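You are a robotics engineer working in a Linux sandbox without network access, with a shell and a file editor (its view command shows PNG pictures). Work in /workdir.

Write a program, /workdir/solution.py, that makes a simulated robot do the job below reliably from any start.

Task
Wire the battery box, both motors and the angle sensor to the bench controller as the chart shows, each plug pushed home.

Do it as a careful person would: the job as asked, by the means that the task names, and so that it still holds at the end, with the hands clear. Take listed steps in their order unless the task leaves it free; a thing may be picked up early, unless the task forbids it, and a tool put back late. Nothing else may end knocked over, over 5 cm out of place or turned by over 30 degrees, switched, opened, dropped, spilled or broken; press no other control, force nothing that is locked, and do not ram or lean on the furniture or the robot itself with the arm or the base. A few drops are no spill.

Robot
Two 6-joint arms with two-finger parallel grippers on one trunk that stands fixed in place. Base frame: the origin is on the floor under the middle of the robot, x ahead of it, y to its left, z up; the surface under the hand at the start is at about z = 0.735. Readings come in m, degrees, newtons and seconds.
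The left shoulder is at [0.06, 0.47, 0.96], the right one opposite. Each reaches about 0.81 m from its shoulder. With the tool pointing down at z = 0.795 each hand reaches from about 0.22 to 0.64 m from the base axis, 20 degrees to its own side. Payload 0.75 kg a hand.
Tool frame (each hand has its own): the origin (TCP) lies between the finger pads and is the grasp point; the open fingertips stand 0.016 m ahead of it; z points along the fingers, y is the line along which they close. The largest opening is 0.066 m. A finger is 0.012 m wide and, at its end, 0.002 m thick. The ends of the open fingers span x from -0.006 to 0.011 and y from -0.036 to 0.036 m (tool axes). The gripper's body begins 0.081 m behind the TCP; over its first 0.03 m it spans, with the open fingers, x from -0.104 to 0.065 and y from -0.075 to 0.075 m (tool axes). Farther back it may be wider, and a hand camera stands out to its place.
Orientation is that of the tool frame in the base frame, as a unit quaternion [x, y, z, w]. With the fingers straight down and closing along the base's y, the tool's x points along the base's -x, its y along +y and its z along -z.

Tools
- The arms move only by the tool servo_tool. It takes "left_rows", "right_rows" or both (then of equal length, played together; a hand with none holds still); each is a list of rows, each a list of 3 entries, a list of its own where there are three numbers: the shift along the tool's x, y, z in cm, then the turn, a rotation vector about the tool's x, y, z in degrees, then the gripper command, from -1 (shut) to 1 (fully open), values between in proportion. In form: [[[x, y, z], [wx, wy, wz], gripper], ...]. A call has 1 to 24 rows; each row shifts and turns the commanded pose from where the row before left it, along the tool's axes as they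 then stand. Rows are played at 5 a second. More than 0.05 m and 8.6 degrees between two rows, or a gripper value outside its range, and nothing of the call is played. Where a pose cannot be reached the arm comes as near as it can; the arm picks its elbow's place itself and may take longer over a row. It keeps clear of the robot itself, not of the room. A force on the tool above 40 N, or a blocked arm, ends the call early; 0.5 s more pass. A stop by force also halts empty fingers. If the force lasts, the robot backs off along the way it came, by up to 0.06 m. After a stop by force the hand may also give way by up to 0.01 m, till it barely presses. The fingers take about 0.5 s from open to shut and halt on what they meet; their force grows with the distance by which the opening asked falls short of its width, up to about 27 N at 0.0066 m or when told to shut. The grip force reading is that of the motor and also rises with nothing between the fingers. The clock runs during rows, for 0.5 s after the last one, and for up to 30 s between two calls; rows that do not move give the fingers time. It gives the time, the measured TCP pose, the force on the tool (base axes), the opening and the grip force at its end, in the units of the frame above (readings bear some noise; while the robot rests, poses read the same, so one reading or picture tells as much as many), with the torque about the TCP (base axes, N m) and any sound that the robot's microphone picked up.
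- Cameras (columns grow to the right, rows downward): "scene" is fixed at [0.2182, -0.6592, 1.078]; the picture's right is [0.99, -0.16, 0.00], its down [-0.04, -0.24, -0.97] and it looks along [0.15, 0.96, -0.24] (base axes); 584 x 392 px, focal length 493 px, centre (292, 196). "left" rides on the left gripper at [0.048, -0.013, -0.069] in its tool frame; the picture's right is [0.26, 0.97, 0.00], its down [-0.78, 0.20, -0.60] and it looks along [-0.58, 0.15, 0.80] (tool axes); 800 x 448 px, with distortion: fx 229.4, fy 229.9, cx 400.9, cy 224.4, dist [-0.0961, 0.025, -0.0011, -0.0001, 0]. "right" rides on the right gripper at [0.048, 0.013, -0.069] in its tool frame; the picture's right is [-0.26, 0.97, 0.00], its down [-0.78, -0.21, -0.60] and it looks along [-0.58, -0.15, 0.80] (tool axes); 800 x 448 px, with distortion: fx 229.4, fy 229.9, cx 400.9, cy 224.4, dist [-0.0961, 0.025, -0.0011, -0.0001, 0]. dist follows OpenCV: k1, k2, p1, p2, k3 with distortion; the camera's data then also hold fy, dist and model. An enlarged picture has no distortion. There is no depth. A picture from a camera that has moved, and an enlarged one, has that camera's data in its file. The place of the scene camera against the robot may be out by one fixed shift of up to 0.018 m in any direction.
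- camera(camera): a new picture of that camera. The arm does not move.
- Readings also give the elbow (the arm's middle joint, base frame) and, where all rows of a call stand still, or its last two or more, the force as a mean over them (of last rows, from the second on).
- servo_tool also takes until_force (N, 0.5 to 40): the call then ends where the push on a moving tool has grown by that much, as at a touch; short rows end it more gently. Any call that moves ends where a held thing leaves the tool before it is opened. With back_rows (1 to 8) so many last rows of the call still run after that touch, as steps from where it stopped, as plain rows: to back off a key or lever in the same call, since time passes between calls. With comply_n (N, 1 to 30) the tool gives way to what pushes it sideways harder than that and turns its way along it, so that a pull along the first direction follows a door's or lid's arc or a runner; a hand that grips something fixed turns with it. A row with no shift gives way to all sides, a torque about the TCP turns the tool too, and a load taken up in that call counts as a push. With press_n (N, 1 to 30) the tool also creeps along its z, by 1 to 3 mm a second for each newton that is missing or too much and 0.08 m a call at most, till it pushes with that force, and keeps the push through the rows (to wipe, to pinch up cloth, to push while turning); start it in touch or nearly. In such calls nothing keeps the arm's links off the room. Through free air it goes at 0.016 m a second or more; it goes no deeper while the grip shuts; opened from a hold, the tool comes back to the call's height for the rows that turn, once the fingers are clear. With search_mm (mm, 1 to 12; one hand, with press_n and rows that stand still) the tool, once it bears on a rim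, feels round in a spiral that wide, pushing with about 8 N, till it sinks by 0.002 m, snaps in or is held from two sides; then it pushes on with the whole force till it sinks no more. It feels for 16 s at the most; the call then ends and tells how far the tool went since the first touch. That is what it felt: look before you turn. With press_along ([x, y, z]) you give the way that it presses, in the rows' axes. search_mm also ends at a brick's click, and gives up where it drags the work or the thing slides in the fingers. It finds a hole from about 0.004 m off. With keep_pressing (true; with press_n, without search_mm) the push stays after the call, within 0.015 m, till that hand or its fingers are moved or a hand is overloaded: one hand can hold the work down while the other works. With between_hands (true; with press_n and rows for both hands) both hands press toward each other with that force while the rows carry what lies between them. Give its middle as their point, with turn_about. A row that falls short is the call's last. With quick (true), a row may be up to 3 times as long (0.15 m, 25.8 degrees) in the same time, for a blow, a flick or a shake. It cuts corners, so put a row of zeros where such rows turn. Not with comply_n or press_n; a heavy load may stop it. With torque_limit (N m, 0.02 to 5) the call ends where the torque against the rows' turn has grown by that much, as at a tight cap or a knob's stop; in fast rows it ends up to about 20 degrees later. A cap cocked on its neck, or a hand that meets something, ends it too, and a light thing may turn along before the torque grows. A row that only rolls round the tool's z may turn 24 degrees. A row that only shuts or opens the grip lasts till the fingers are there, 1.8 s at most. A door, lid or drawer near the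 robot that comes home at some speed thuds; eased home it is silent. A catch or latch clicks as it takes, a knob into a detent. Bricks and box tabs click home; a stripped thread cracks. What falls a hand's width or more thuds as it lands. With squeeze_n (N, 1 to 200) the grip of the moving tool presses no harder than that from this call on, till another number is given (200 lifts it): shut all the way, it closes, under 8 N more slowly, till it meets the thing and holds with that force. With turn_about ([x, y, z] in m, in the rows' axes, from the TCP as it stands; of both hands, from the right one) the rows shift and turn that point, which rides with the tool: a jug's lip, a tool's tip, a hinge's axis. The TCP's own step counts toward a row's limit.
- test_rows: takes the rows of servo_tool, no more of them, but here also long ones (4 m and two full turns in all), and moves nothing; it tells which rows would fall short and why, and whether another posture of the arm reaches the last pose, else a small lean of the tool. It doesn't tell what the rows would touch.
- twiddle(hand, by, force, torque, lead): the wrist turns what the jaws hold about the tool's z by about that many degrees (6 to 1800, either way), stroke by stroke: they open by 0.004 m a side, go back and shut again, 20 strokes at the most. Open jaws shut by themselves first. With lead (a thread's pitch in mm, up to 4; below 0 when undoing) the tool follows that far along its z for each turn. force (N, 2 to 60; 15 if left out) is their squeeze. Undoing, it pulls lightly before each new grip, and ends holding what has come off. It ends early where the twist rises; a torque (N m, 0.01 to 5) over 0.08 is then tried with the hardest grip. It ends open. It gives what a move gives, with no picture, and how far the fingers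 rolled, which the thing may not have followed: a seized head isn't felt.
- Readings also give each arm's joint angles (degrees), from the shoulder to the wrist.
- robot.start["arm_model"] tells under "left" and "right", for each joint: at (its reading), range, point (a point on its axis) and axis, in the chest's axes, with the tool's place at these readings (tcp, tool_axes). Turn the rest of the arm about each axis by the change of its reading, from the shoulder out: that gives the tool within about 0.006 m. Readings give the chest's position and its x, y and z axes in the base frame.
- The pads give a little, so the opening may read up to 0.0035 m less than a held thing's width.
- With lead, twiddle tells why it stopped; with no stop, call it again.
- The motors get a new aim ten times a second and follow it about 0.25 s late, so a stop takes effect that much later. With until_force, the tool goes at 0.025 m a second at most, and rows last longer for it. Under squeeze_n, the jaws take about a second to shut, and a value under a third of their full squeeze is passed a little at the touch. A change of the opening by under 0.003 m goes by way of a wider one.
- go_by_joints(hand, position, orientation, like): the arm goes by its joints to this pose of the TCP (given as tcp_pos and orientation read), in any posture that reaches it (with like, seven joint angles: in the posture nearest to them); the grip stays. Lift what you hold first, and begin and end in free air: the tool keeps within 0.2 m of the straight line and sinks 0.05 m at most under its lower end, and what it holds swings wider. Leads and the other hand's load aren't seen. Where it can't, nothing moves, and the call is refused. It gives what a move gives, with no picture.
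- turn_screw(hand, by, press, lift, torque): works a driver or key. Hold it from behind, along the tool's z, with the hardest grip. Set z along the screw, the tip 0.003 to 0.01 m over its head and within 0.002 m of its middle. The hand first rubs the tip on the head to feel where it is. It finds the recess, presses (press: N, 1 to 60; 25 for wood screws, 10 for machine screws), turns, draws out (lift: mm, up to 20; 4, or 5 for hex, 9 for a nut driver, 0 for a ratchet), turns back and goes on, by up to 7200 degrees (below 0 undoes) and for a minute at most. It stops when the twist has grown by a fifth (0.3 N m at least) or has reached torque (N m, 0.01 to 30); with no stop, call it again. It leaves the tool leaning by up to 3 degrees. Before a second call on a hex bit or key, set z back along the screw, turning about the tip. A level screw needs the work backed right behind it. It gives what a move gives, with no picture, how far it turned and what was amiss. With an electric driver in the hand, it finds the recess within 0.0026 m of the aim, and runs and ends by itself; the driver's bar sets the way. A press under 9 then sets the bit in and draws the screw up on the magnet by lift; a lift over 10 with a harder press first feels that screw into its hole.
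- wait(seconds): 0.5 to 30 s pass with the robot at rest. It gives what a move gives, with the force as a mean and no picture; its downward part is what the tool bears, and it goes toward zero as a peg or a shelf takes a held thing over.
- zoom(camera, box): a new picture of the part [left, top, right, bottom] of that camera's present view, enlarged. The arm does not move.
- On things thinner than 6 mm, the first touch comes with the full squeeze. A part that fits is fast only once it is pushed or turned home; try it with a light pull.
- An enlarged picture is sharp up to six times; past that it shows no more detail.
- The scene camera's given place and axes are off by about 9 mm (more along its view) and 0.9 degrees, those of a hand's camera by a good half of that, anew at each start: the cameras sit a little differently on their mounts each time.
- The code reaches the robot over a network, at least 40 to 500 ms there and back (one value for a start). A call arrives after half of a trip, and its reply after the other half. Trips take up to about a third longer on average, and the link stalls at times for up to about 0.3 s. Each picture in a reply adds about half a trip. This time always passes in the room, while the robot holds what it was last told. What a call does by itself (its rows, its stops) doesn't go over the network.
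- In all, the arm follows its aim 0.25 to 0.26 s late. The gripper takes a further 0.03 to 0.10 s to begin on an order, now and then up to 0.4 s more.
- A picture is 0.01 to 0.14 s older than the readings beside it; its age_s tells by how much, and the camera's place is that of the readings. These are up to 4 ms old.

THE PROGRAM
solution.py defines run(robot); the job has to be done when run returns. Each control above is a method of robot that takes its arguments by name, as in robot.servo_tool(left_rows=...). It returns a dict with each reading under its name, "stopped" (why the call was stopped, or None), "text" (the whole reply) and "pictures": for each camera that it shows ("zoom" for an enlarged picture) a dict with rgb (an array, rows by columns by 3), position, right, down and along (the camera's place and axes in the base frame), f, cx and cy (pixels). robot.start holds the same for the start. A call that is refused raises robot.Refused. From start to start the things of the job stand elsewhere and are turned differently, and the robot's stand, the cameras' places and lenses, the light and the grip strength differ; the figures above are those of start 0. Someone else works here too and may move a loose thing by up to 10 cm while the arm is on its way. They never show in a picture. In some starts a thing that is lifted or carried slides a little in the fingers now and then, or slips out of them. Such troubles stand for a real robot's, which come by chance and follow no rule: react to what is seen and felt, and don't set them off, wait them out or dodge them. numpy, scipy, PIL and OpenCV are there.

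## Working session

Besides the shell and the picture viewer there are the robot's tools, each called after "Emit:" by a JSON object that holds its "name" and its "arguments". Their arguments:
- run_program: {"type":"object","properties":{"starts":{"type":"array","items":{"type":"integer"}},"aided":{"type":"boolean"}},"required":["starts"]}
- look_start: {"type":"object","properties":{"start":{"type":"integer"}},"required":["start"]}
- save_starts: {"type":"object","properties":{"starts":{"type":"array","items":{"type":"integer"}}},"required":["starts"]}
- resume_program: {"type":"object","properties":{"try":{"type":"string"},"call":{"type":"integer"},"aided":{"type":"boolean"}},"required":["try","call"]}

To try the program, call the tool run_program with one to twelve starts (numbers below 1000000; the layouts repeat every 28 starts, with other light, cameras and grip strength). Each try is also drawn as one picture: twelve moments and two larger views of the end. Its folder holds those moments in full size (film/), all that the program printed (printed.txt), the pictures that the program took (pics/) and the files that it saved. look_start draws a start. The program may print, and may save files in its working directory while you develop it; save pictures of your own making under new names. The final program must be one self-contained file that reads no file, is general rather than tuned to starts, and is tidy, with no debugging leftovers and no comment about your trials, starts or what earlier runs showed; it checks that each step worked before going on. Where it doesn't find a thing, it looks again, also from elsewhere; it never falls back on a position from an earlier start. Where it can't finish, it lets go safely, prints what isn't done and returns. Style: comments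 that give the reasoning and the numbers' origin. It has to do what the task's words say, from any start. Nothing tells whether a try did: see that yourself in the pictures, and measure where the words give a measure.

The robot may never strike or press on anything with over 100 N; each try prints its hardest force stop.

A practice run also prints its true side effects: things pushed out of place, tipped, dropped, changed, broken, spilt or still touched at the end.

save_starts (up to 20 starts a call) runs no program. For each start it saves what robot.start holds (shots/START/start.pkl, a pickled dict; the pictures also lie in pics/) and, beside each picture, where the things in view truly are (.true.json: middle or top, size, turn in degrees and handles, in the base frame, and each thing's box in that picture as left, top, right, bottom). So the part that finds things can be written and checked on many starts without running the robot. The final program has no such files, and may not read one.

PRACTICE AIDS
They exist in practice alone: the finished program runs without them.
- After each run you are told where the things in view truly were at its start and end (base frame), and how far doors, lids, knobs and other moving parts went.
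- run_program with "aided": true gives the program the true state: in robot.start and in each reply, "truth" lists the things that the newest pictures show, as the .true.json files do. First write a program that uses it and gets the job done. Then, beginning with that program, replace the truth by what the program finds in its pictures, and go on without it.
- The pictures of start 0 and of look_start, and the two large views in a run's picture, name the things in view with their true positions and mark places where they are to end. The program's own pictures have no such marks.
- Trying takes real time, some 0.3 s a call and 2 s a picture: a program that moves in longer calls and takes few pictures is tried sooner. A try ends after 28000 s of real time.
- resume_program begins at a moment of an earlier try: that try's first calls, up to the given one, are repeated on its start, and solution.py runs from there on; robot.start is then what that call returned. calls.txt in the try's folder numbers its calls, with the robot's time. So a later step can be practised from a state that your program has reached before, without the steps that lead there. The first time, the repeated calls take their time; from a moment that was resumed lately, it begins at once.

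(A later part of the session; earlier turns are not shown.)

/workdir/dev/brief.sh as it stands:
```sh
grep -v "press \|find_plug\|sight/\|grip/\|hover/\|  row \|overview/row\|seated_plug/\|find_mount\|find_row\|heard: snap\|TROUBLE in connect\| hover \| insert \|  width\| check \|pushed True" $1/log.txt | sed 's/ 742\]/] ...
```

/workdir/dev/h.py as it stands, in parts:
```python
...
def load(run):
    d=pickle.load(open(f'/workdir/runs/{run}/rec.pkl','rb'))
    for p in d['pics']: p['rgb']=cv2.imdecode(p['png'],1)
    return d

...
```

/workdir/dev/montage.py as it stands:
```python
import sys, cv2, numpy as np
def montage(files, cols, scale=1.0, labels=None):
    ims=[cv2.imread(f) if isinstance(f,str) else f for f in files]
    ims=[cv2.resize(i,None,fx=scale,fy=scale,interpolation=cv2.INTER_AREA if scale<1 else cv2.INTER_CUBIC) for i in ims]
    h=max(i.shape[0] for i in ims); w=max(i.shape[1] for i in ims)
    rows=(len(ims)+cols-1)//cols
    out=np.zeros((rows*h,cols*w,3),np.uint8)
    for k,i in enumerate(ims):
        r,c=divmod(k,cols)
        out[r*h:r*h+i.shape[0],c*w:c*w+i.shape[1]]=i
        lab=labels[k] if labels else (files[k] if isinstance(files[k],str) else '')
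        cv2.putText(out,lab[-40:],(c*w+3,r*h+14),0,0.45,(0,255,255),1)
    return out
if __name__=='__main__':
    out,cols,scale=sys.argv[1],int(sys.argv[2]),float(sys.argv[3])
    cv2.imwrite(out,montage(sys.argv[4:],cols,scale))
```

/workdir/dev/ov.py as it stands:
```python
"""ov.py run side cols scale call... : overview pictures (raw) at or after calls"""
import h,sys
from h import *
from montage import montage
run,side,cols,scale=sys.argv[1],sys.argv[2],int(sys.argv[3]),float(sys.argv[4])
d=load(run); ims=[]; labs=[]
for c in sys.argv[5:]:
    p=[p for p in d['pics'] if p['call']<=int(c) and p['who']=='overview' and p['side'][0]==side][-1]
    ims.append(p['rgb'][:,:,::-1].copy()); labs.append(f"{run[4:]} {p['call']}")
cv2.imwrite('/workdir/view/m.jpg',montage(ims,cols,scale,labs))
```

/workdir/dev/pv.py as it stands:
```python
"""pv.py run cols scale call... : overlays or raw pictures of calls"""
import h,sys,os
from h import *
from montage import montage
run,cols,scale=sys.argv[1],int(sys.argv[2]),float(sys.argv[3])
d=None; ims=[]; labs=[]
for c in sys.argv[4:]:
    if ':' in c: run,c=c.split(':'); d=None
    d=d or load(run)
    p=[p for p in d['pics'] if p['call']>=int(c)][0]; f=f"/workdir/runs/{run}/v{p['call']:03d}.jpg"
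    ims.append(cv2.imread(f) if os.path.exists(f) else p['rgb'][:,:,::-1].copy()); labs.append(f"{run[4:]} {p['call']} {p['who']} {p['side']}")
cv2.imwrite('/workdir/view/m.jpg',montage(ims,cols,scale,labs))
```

```bash
cd /workdir/dev; mkdir -p old31; cp p?_*.py sol.py old31/; python summ.py '031_*'; cd ..; sh dev/brief.sh runs/031_start13 175 | grep -v " path \|lay_down\|seated" | sed 's/ cpu.*//; s/red\[\[[^@]*@[-0-9]*, [^@]*@[-0-9]*\] //' | head -50
```

```text
031_1  win_ win 2 ang B>75_ cat_ B cat A PWR bat |+ 468
031_2  win ang cat>-25_ B 2 cat A bat PWR? PWR |+ 411
031_12  win cat>-25_ 2 ang B cat_ cat A PWR bat |+ 467
031_13  win cat>-25_ B ang 2!POPc_ cat_ cat A B PWR bat 2c_ |+ 2? 2? | 2~? 2? 2? | 2~? 2? 638
031_14  win cat>-25_ B 2 ang A cat bat PWR | 375
031_15  win?_ win B>100_ 2 ang cat_ B cat A PWR bat | 467
031_19  win B>100_ 2 ang cat_ B cat A PWR bat |+ 418
031_23  ang win_ win 2 cat>-25_ B cat PWR bat A |+ 420
031_26  ang win_ cat>-25_ B 2 win cat PWR bat A | 427
031_34  bat PWR win A B ang cat~ cat_ cat_ cat~ cat_ cat 2 |+ 478
031_35  win cat>-25_ B 2 ang cat_ cat A PWR bat |++++ 457
031_37  A cat PWR bat ang win!POP B 2 cat |+++ 450
rounds,tugs,relays,pops,troubles,repush,calls [132, 4, 25, 2, 9, 14, 5476]
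[18] survey -> yellow[[412 -59 741]@26, [368  33 739]@27] blue[[424 117 739]@11, [405 220 739]@11] green[[ 326 -210  741]@-28, [ 378 -119
[18] connect [368  33 739]@27 winch motor None
[60] survey -> yellow[[416 -32 738]@-54] blue[[429 114 740]@9, [412 217 740]@10] green[[ 316 -146  741]@-63, [381 -10 744]@-62] g<y b<y
[60] connect [429 114 740]@9 catch motor -0.025
[60]   place [414  54]@-30
[87] survey -> yellow[[416 -32 738]@-54] blue[[410  58 740]@-25, [411 218 741]@8] green[[ 316 -146 ]@-64, [381 -10 744]@-62] g<y b<y y<
[87] connect [416 -32 738]@-54 B None
[128] survey -> blue[[462  55 740]@-21, [413 215 739]@6] green[[ 316 -125  741]@-62, [443  80 747]@-18] g<b b<g y<g
[128] connect [ 316 -125  741]@-62 angle sensor None
[167] survey -> blue[[464  59 741]@-19, [415 217 739]@7] green[[441  80 755]@16] b<g y<g
[167] connect [441  80 755]@16 2 None
[175]    ! None ['heard: pop']
[177]   CAGED
[177]   place [391  19]@30
[184]    ! None ['heard: thud']
[192] survey -> yellow[[429 105 740]@53] blue[[464  65 741]@-22, [416 217 738]@9] green[[420  65 741]@32] g<y b<y y<g y<b
[192] connect [464  65 741]@-22 catch motor None
[192]   place [391 -15]@-30
[218] survey -> yellow[[405  51 741]@5] blue[[392  -8 738]@-34, [417 216 739]@20] green[[371  41]@8] g<y b<g b<y y<g
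[218] connect [392  -8 738]@-34 catch motor None
[267] survey -> yellow[[431  59 740]@24] blue[[419 177 739]@67] green[[398  34 743]@16] g<y b<g b<y y<g
[267] connect [419 177 739]@67 A None
[302] survey -> yellow[[436  63 739]@21] green[[401  41 743]@16] y<g g<y
[302] connect [436  63 739]@21 B None
[337] survey -> green[[454  72 739]@25] b<g y<g
[337] connect [414 324 739]@-0 PWR None
[382] survey -> red[[411 393 739]@53] green[[454  72 740]@26] b<g y<g y<r
[382] connect [411 393 739]@53 battery box None
[430] survey -> green[[455  73 740]@25] b<g y<g
[430] connect [455  73 740]@25 2 None
[442]   CAGED
[442]   place [394  25]@30
[455] survey ->
[506] survey ->
[520] survey -> green[[396   6 738]@79] b<g y<g
[520] connect [396   6 738]@79 2 None
[531] survey -> green[[393  17]@36] b<g y<g
[531] connect [393  17]@36 2 None
[539] survey ->
[570] survey -> green[[396  14 738]@-120] b<g y<g
[570] connect [396  14 738]@-120 2 None
[570] tug [396  14 738]@-120 2
[570] TROUBLE in tug the green cable cannot be got at
[577] survey -> green[[396   7 740]@78] b<g y<g
[577] connect [396   7 740]@78 2 None
[588] survey -> green[[392  18]@36] b<g y<g
[588] connect [392  18]@36 2 None
[596] survey ->
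[627] survey -> green[[396  12 736]@-117] b<g y<g
[627] connect [396  12 736]@-117 2 None
```

```bash
cd /workdir/dev; python ov.py 031_start13 r 2 0.7 60 128 167 192 430 520; cp ../view/m.jpg ../view/m1.jpg; python pv.py 031_start13 3 0.5 172 177 432 442 522 533
```

```text
(no output)
```

View /workdir/view/m1.jpg

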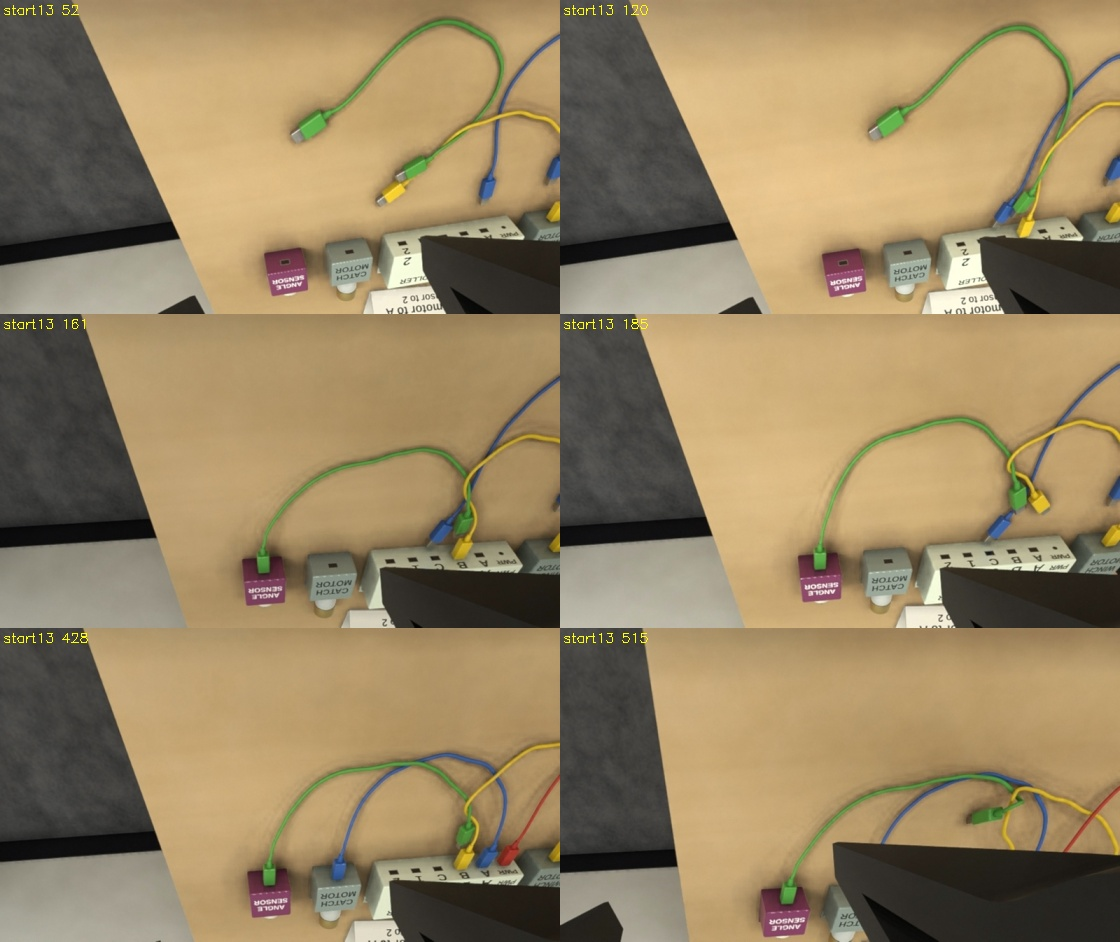

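View /workdir/view/m.jpg

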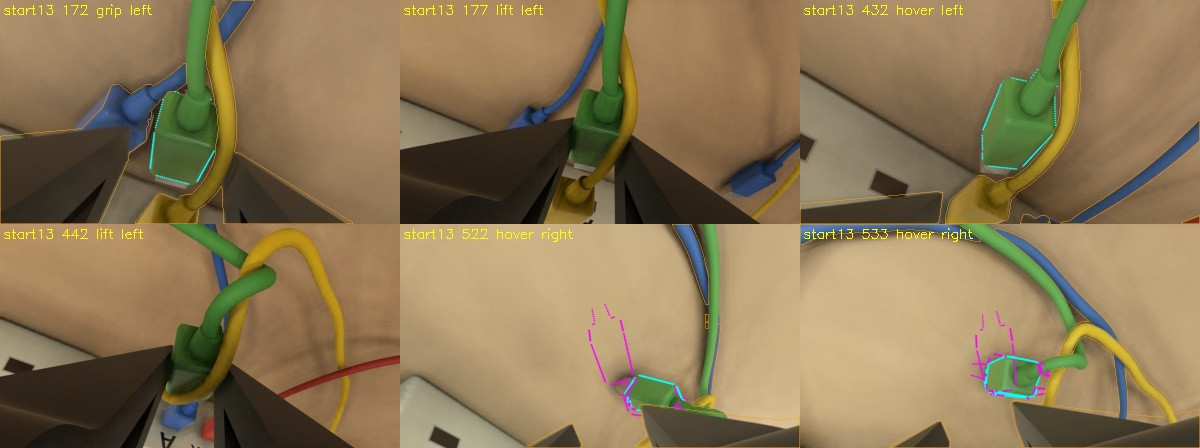

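```bash
cd /workdir/dev; sh brief.sh ../runs/031_start34 175 | grep -v " path \|lay_down\|seated" | sed 's/ cpu.*//; s/red\[\[[^@]*@[-0-9]*, [^@]*@[-0-9]*\] //' | sed -n 5,34p; python - <<'E'
import h
from h import *
from montage import montage
ims=[];labs=[]
for run,side,c in (('020_start25','r',0),('030_start56','l',0),('031_start34','r',0),('031_start34','r',140),('031_start34','r',250),('031_start37','r',0)):
    d=load(run); p=[p for p in d['pics'] if p['who']=='overview' and p['side'][0]==side and p['call']>=c][0]
    ims.append(p['rgb'][:,:,::-1].copy()); labs.append(f"{run} {p['call']}")
cv2.imwrite('/workdir/view/m.jpg',montage(ims,2,0.7,labs))
E
```

```text
[102] survey -> yellow[[ 426 -135  741]@-4, [436 -31 740]@-2] blue[[458 -77 740]@-3, [459  23 740]@-1] green[[ 349 -200 ]@-1, [356 -96 741]@1] y<g y<b
[102] connect [436 -31 740]@-2 winch motor None
[143] survey -> yellow[[ 405 -109  738]@-62] blue[[463 -50 738]@-35, [460  32 740]@-32] green[[ 350 -198  741]@-16, [377 -25 741]@3] y<g r<y y<b b<y
[143] connect [460  32 740]@-32 A None
[182] survey -> yellow[[ 404 -111  738]@-61] blue[[464 -49 738]@-33] green[[ 350 -199  741]@-16, [377 -28]@3] y<g r<y y<b b<y
[182] connect [ 404 -111  738]@-61 B None
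[220] survey -> blue[[510 -44 739]@-54] green[[ 354 -196  740]@-43, [435  35 739]@27] y<g y<b
[220] connect [ 354 -196  740]@-43 angle sensor None
[261] survey -> blue[[514 -43 739]@-54] green[[423  42 739]@67] y<g y<b
[261] connect [514 -43 739]@-54 catch motor None
[261] tug [514 -43 739]@-54 catch motor
[261]   place [458 -43]@-30
[273]   cable held 0.0024
[283] survey -> blue[[467 -53 739]@-57] green[[411  47 746]@84] g<b y<g b<g y<b
[283] connect [467 -53 739]@-57 catch motor None
[283]   place [458 -53]@-30
[307] survey -> blue[[469 -54 739]@-52] green[[413  41 745]@74] g<b y<g b<g r<b y<b
[307] connect [469 -54 739]@-52 catch motor None
[307]   place [458 -54]@-30
[333] survey -> blue[[468 -52 739]@-53] green[[413  42 744]@79] g<b y<g b<g y<b
[333] connect [468 -52 739]@-53 catch motor None
[333] tug [468 -52 739]@-53 catch motor
[333]   place [458 -12]@-30
[339]   cable held 0.0025
[349] survey -> blue[[476 -17 738]@-44] green[[405  56 747]@83] y<g r<b y<b
[349] connect [476 -17 738]@-44 catch motor None
[349]   place [458 -57]@-30
[371] survey -> blue[[464 -57 739]@-57] green[[399  44 761]@77] y<g b<g y<b
[371] connect [464 -57 739]@-57 catch motor None
[408] survey -> green[[421   7 751]@73] y<g b<g
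```

View /workdir/view/m.jpg

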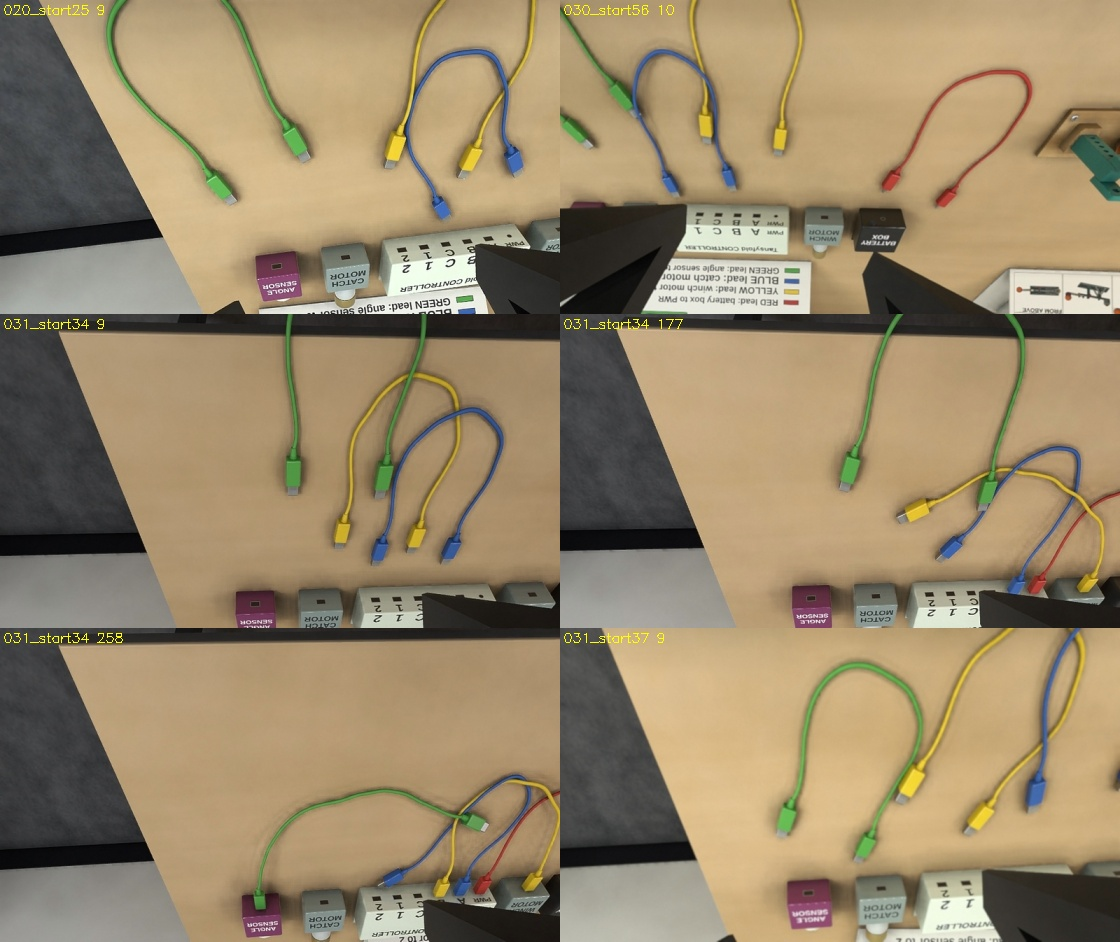

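```bash
cd /workdir; ls dev; wc -l dev/p*.py dev/old30/*.py; cat dev/p5_order.py
```

```text
__pycache__
ba0.py
banked19.py
brief.sh
build.sh
cal.py
cal_all.py
cal_fing.py
cal_plug.py
cal_row.py
cal_row2.py
dist.py
exp1.py
exp2.py
exp3.py
exp4.py
exp5.py
h.py
ins.py
joint_err.pkl
kin.py
lay.pkl
lay.py
montage.py
old
old15
old20
old21
old29
old30
old31
order.py
order2.py
ov.py
p1_geometry.py
p2_models.py
p3_vision.py
p4_arm.py
p5_order.py
p6_job.py
plot.py
probe.json
probe.py
pv.py
sol.py
sol15.py
stub.py
summ.py
t1.py
t10.py
t11.py
t12.py
t13.py
t14.py
t15.py
t16.py
t17.py
t18.py
t19.py
t2.py
t3.py
t4.py
t5.py
t6.py
t7.py
t8.py
t9.py
top.py
vis.py
   101 dev/p1_geometry.py
   126 dev/p2_models.py
   297 dev/p3_vision.py
   194 dev/p4_arm.py
    67 dev/p5_order.py
   645 dev/p6_job.py
    14 dev/plot.py
    40 dev/probe.py
    12 dev/pv.py
   100 dev/old30/p1_geometry.py
   126 dev/old30/p2_models.py
   293 dev/old30/p3_vision.py
   194 dev/old30/p4_arm.py
   639 dev/old30/p5_job.py
  1352 dev/old30/sol.py
  4200 total
# ---------------------------------------------------------------- the order of work

SPAN = 260  # mm along the row; a plug that is taken farther than that from its other end drags that along


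def partner(socket):
    return next(other for other in WIRING[COLOUR_OF[socket]] if other != socket)


def outward(socket):
    """1 for the left one of a lead's sockets, -1 for the right one."""
    return 1 if SOCKETS[socket] > SOCKETS[partner(socket)] else -1


class Leads(typing.NamedTuple):
    """The leads in outline, to think moves through. A plug that is carried across a lead which its own cable passes
    under winds the two together, and may pull that lead out. At times a plug has to be laid aside to avoid this."""
    ends: tuple  # each socket, with how far its plug lies before the devices (0 if home) and to the left, in mm
    under: frozenset  # pairs of leads, the first of which passes under the second

    def moves(self, aside):
        """Each loose plug to its socket and, if allowed, to the places where the fingers would have room."""
        ends = dict(self.ends)
        for socket in (socket for socket, (depth, _) in self.ends if depth):
            yield socket, (0, SOCKETS[socket])
            for goal in range(-250, 251, 25) if aside else ():
                if 65 < (goal - ends[partner(socket)][1]) * outward(socket) < SPAN and all(abs(goal - y) > 40 for _, y in ends.values()):
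                    yield socket, (100, goal)

    def after(self, socket, goal):
        """The trouble that a move makes, where laying a plug aside counts as 1, and the leads as they then lie."""
        ends, under, colour = dict(self.ends), set(self.under), COLOUR_OF[socket]
        (depth, start), (trail_depth, trail) = ends[socket], ends[partner(socket)]
        dragged = min(max(trail, goal[1] - SPAN), goal[1] + SPAN) if trail_depth else trail
        trouble = (goal[0] > 0) * (1 + abs(goal[1] - start) / 1000) + 0.5 * (abs(goal[1] - trail) < 65)
        # A cable hangs from its socket in a bow 170 mm deep, and is high enough to get between the fingers for half of that.
        nearest = min((abs(start - y + outward(end) * 0.0022 * depth ** 2) for end, (out, y) in self.ends if not out), default=45)
        trouble += (1.4 if depth < 80 else 0.8 if depth < 160 else 0) * min(1, max(0, 45 - nearest) / 20)
        for other, (other_depth, y) in self.ends:
            lead = COLOUR_OF[other]
            plugged = sum(ends[end][0] == 0 for end in WIRING[lead])
            trouble += 0.02 * (plugged == 1) + 0.08 * ((colour, lead) in self.under)
            if other != socket and (y - start) * (y - goal[1]) < 0:
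                if lead == colour:
                    trouble += 1.5  # the lead would get a curl
                elif (colour, lead) in self.under and plugged:
                    trouble += 2 + 0.5 * plugged
                else:
                    trouble += 0.9 * ((colour, lead) in self.under)  # a loose lead is only thrown off
                    under = under - {(colour, lead)} | {(lead, colour)}
            if lead != colour and other_depth and dragged != trail and min(trail, dragged) - 25 < y < max(trail, dragged) + 25:
                trouble += 0.4  # the trailing plug would run into a loose one
        ends[socket], ends[partner(socket)] = goal, (trail_depth, dragged)
        right, left = ({lead: pick(ends[end][1] for end in WIRING[lead]) for lead in WIRING} for pick in (min, max))
        under = {(a, b) for a, b in under if goal[0] or colour not in (a, b) or max(right[a], right[b]) < min(left[a], left[b]) + 30}
        return trouble, Leads(tuple(ends.items()), frozenset(under))

    def trouble(self, move, aside=True):
        """The trouble of a move and of the best way on from it, with at most one plug laid aside. What comes later counts less."""
        trouble, then = self.after(*move)
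        return trouble + 0.97 * then.least_trouble(aside and not move[1][0])

    @functools.lru_cache(100000)
    def least_trouble(self, aside):
        return min((self.trouble(move, aside) for move in self.moves(aside)), default=0)
```

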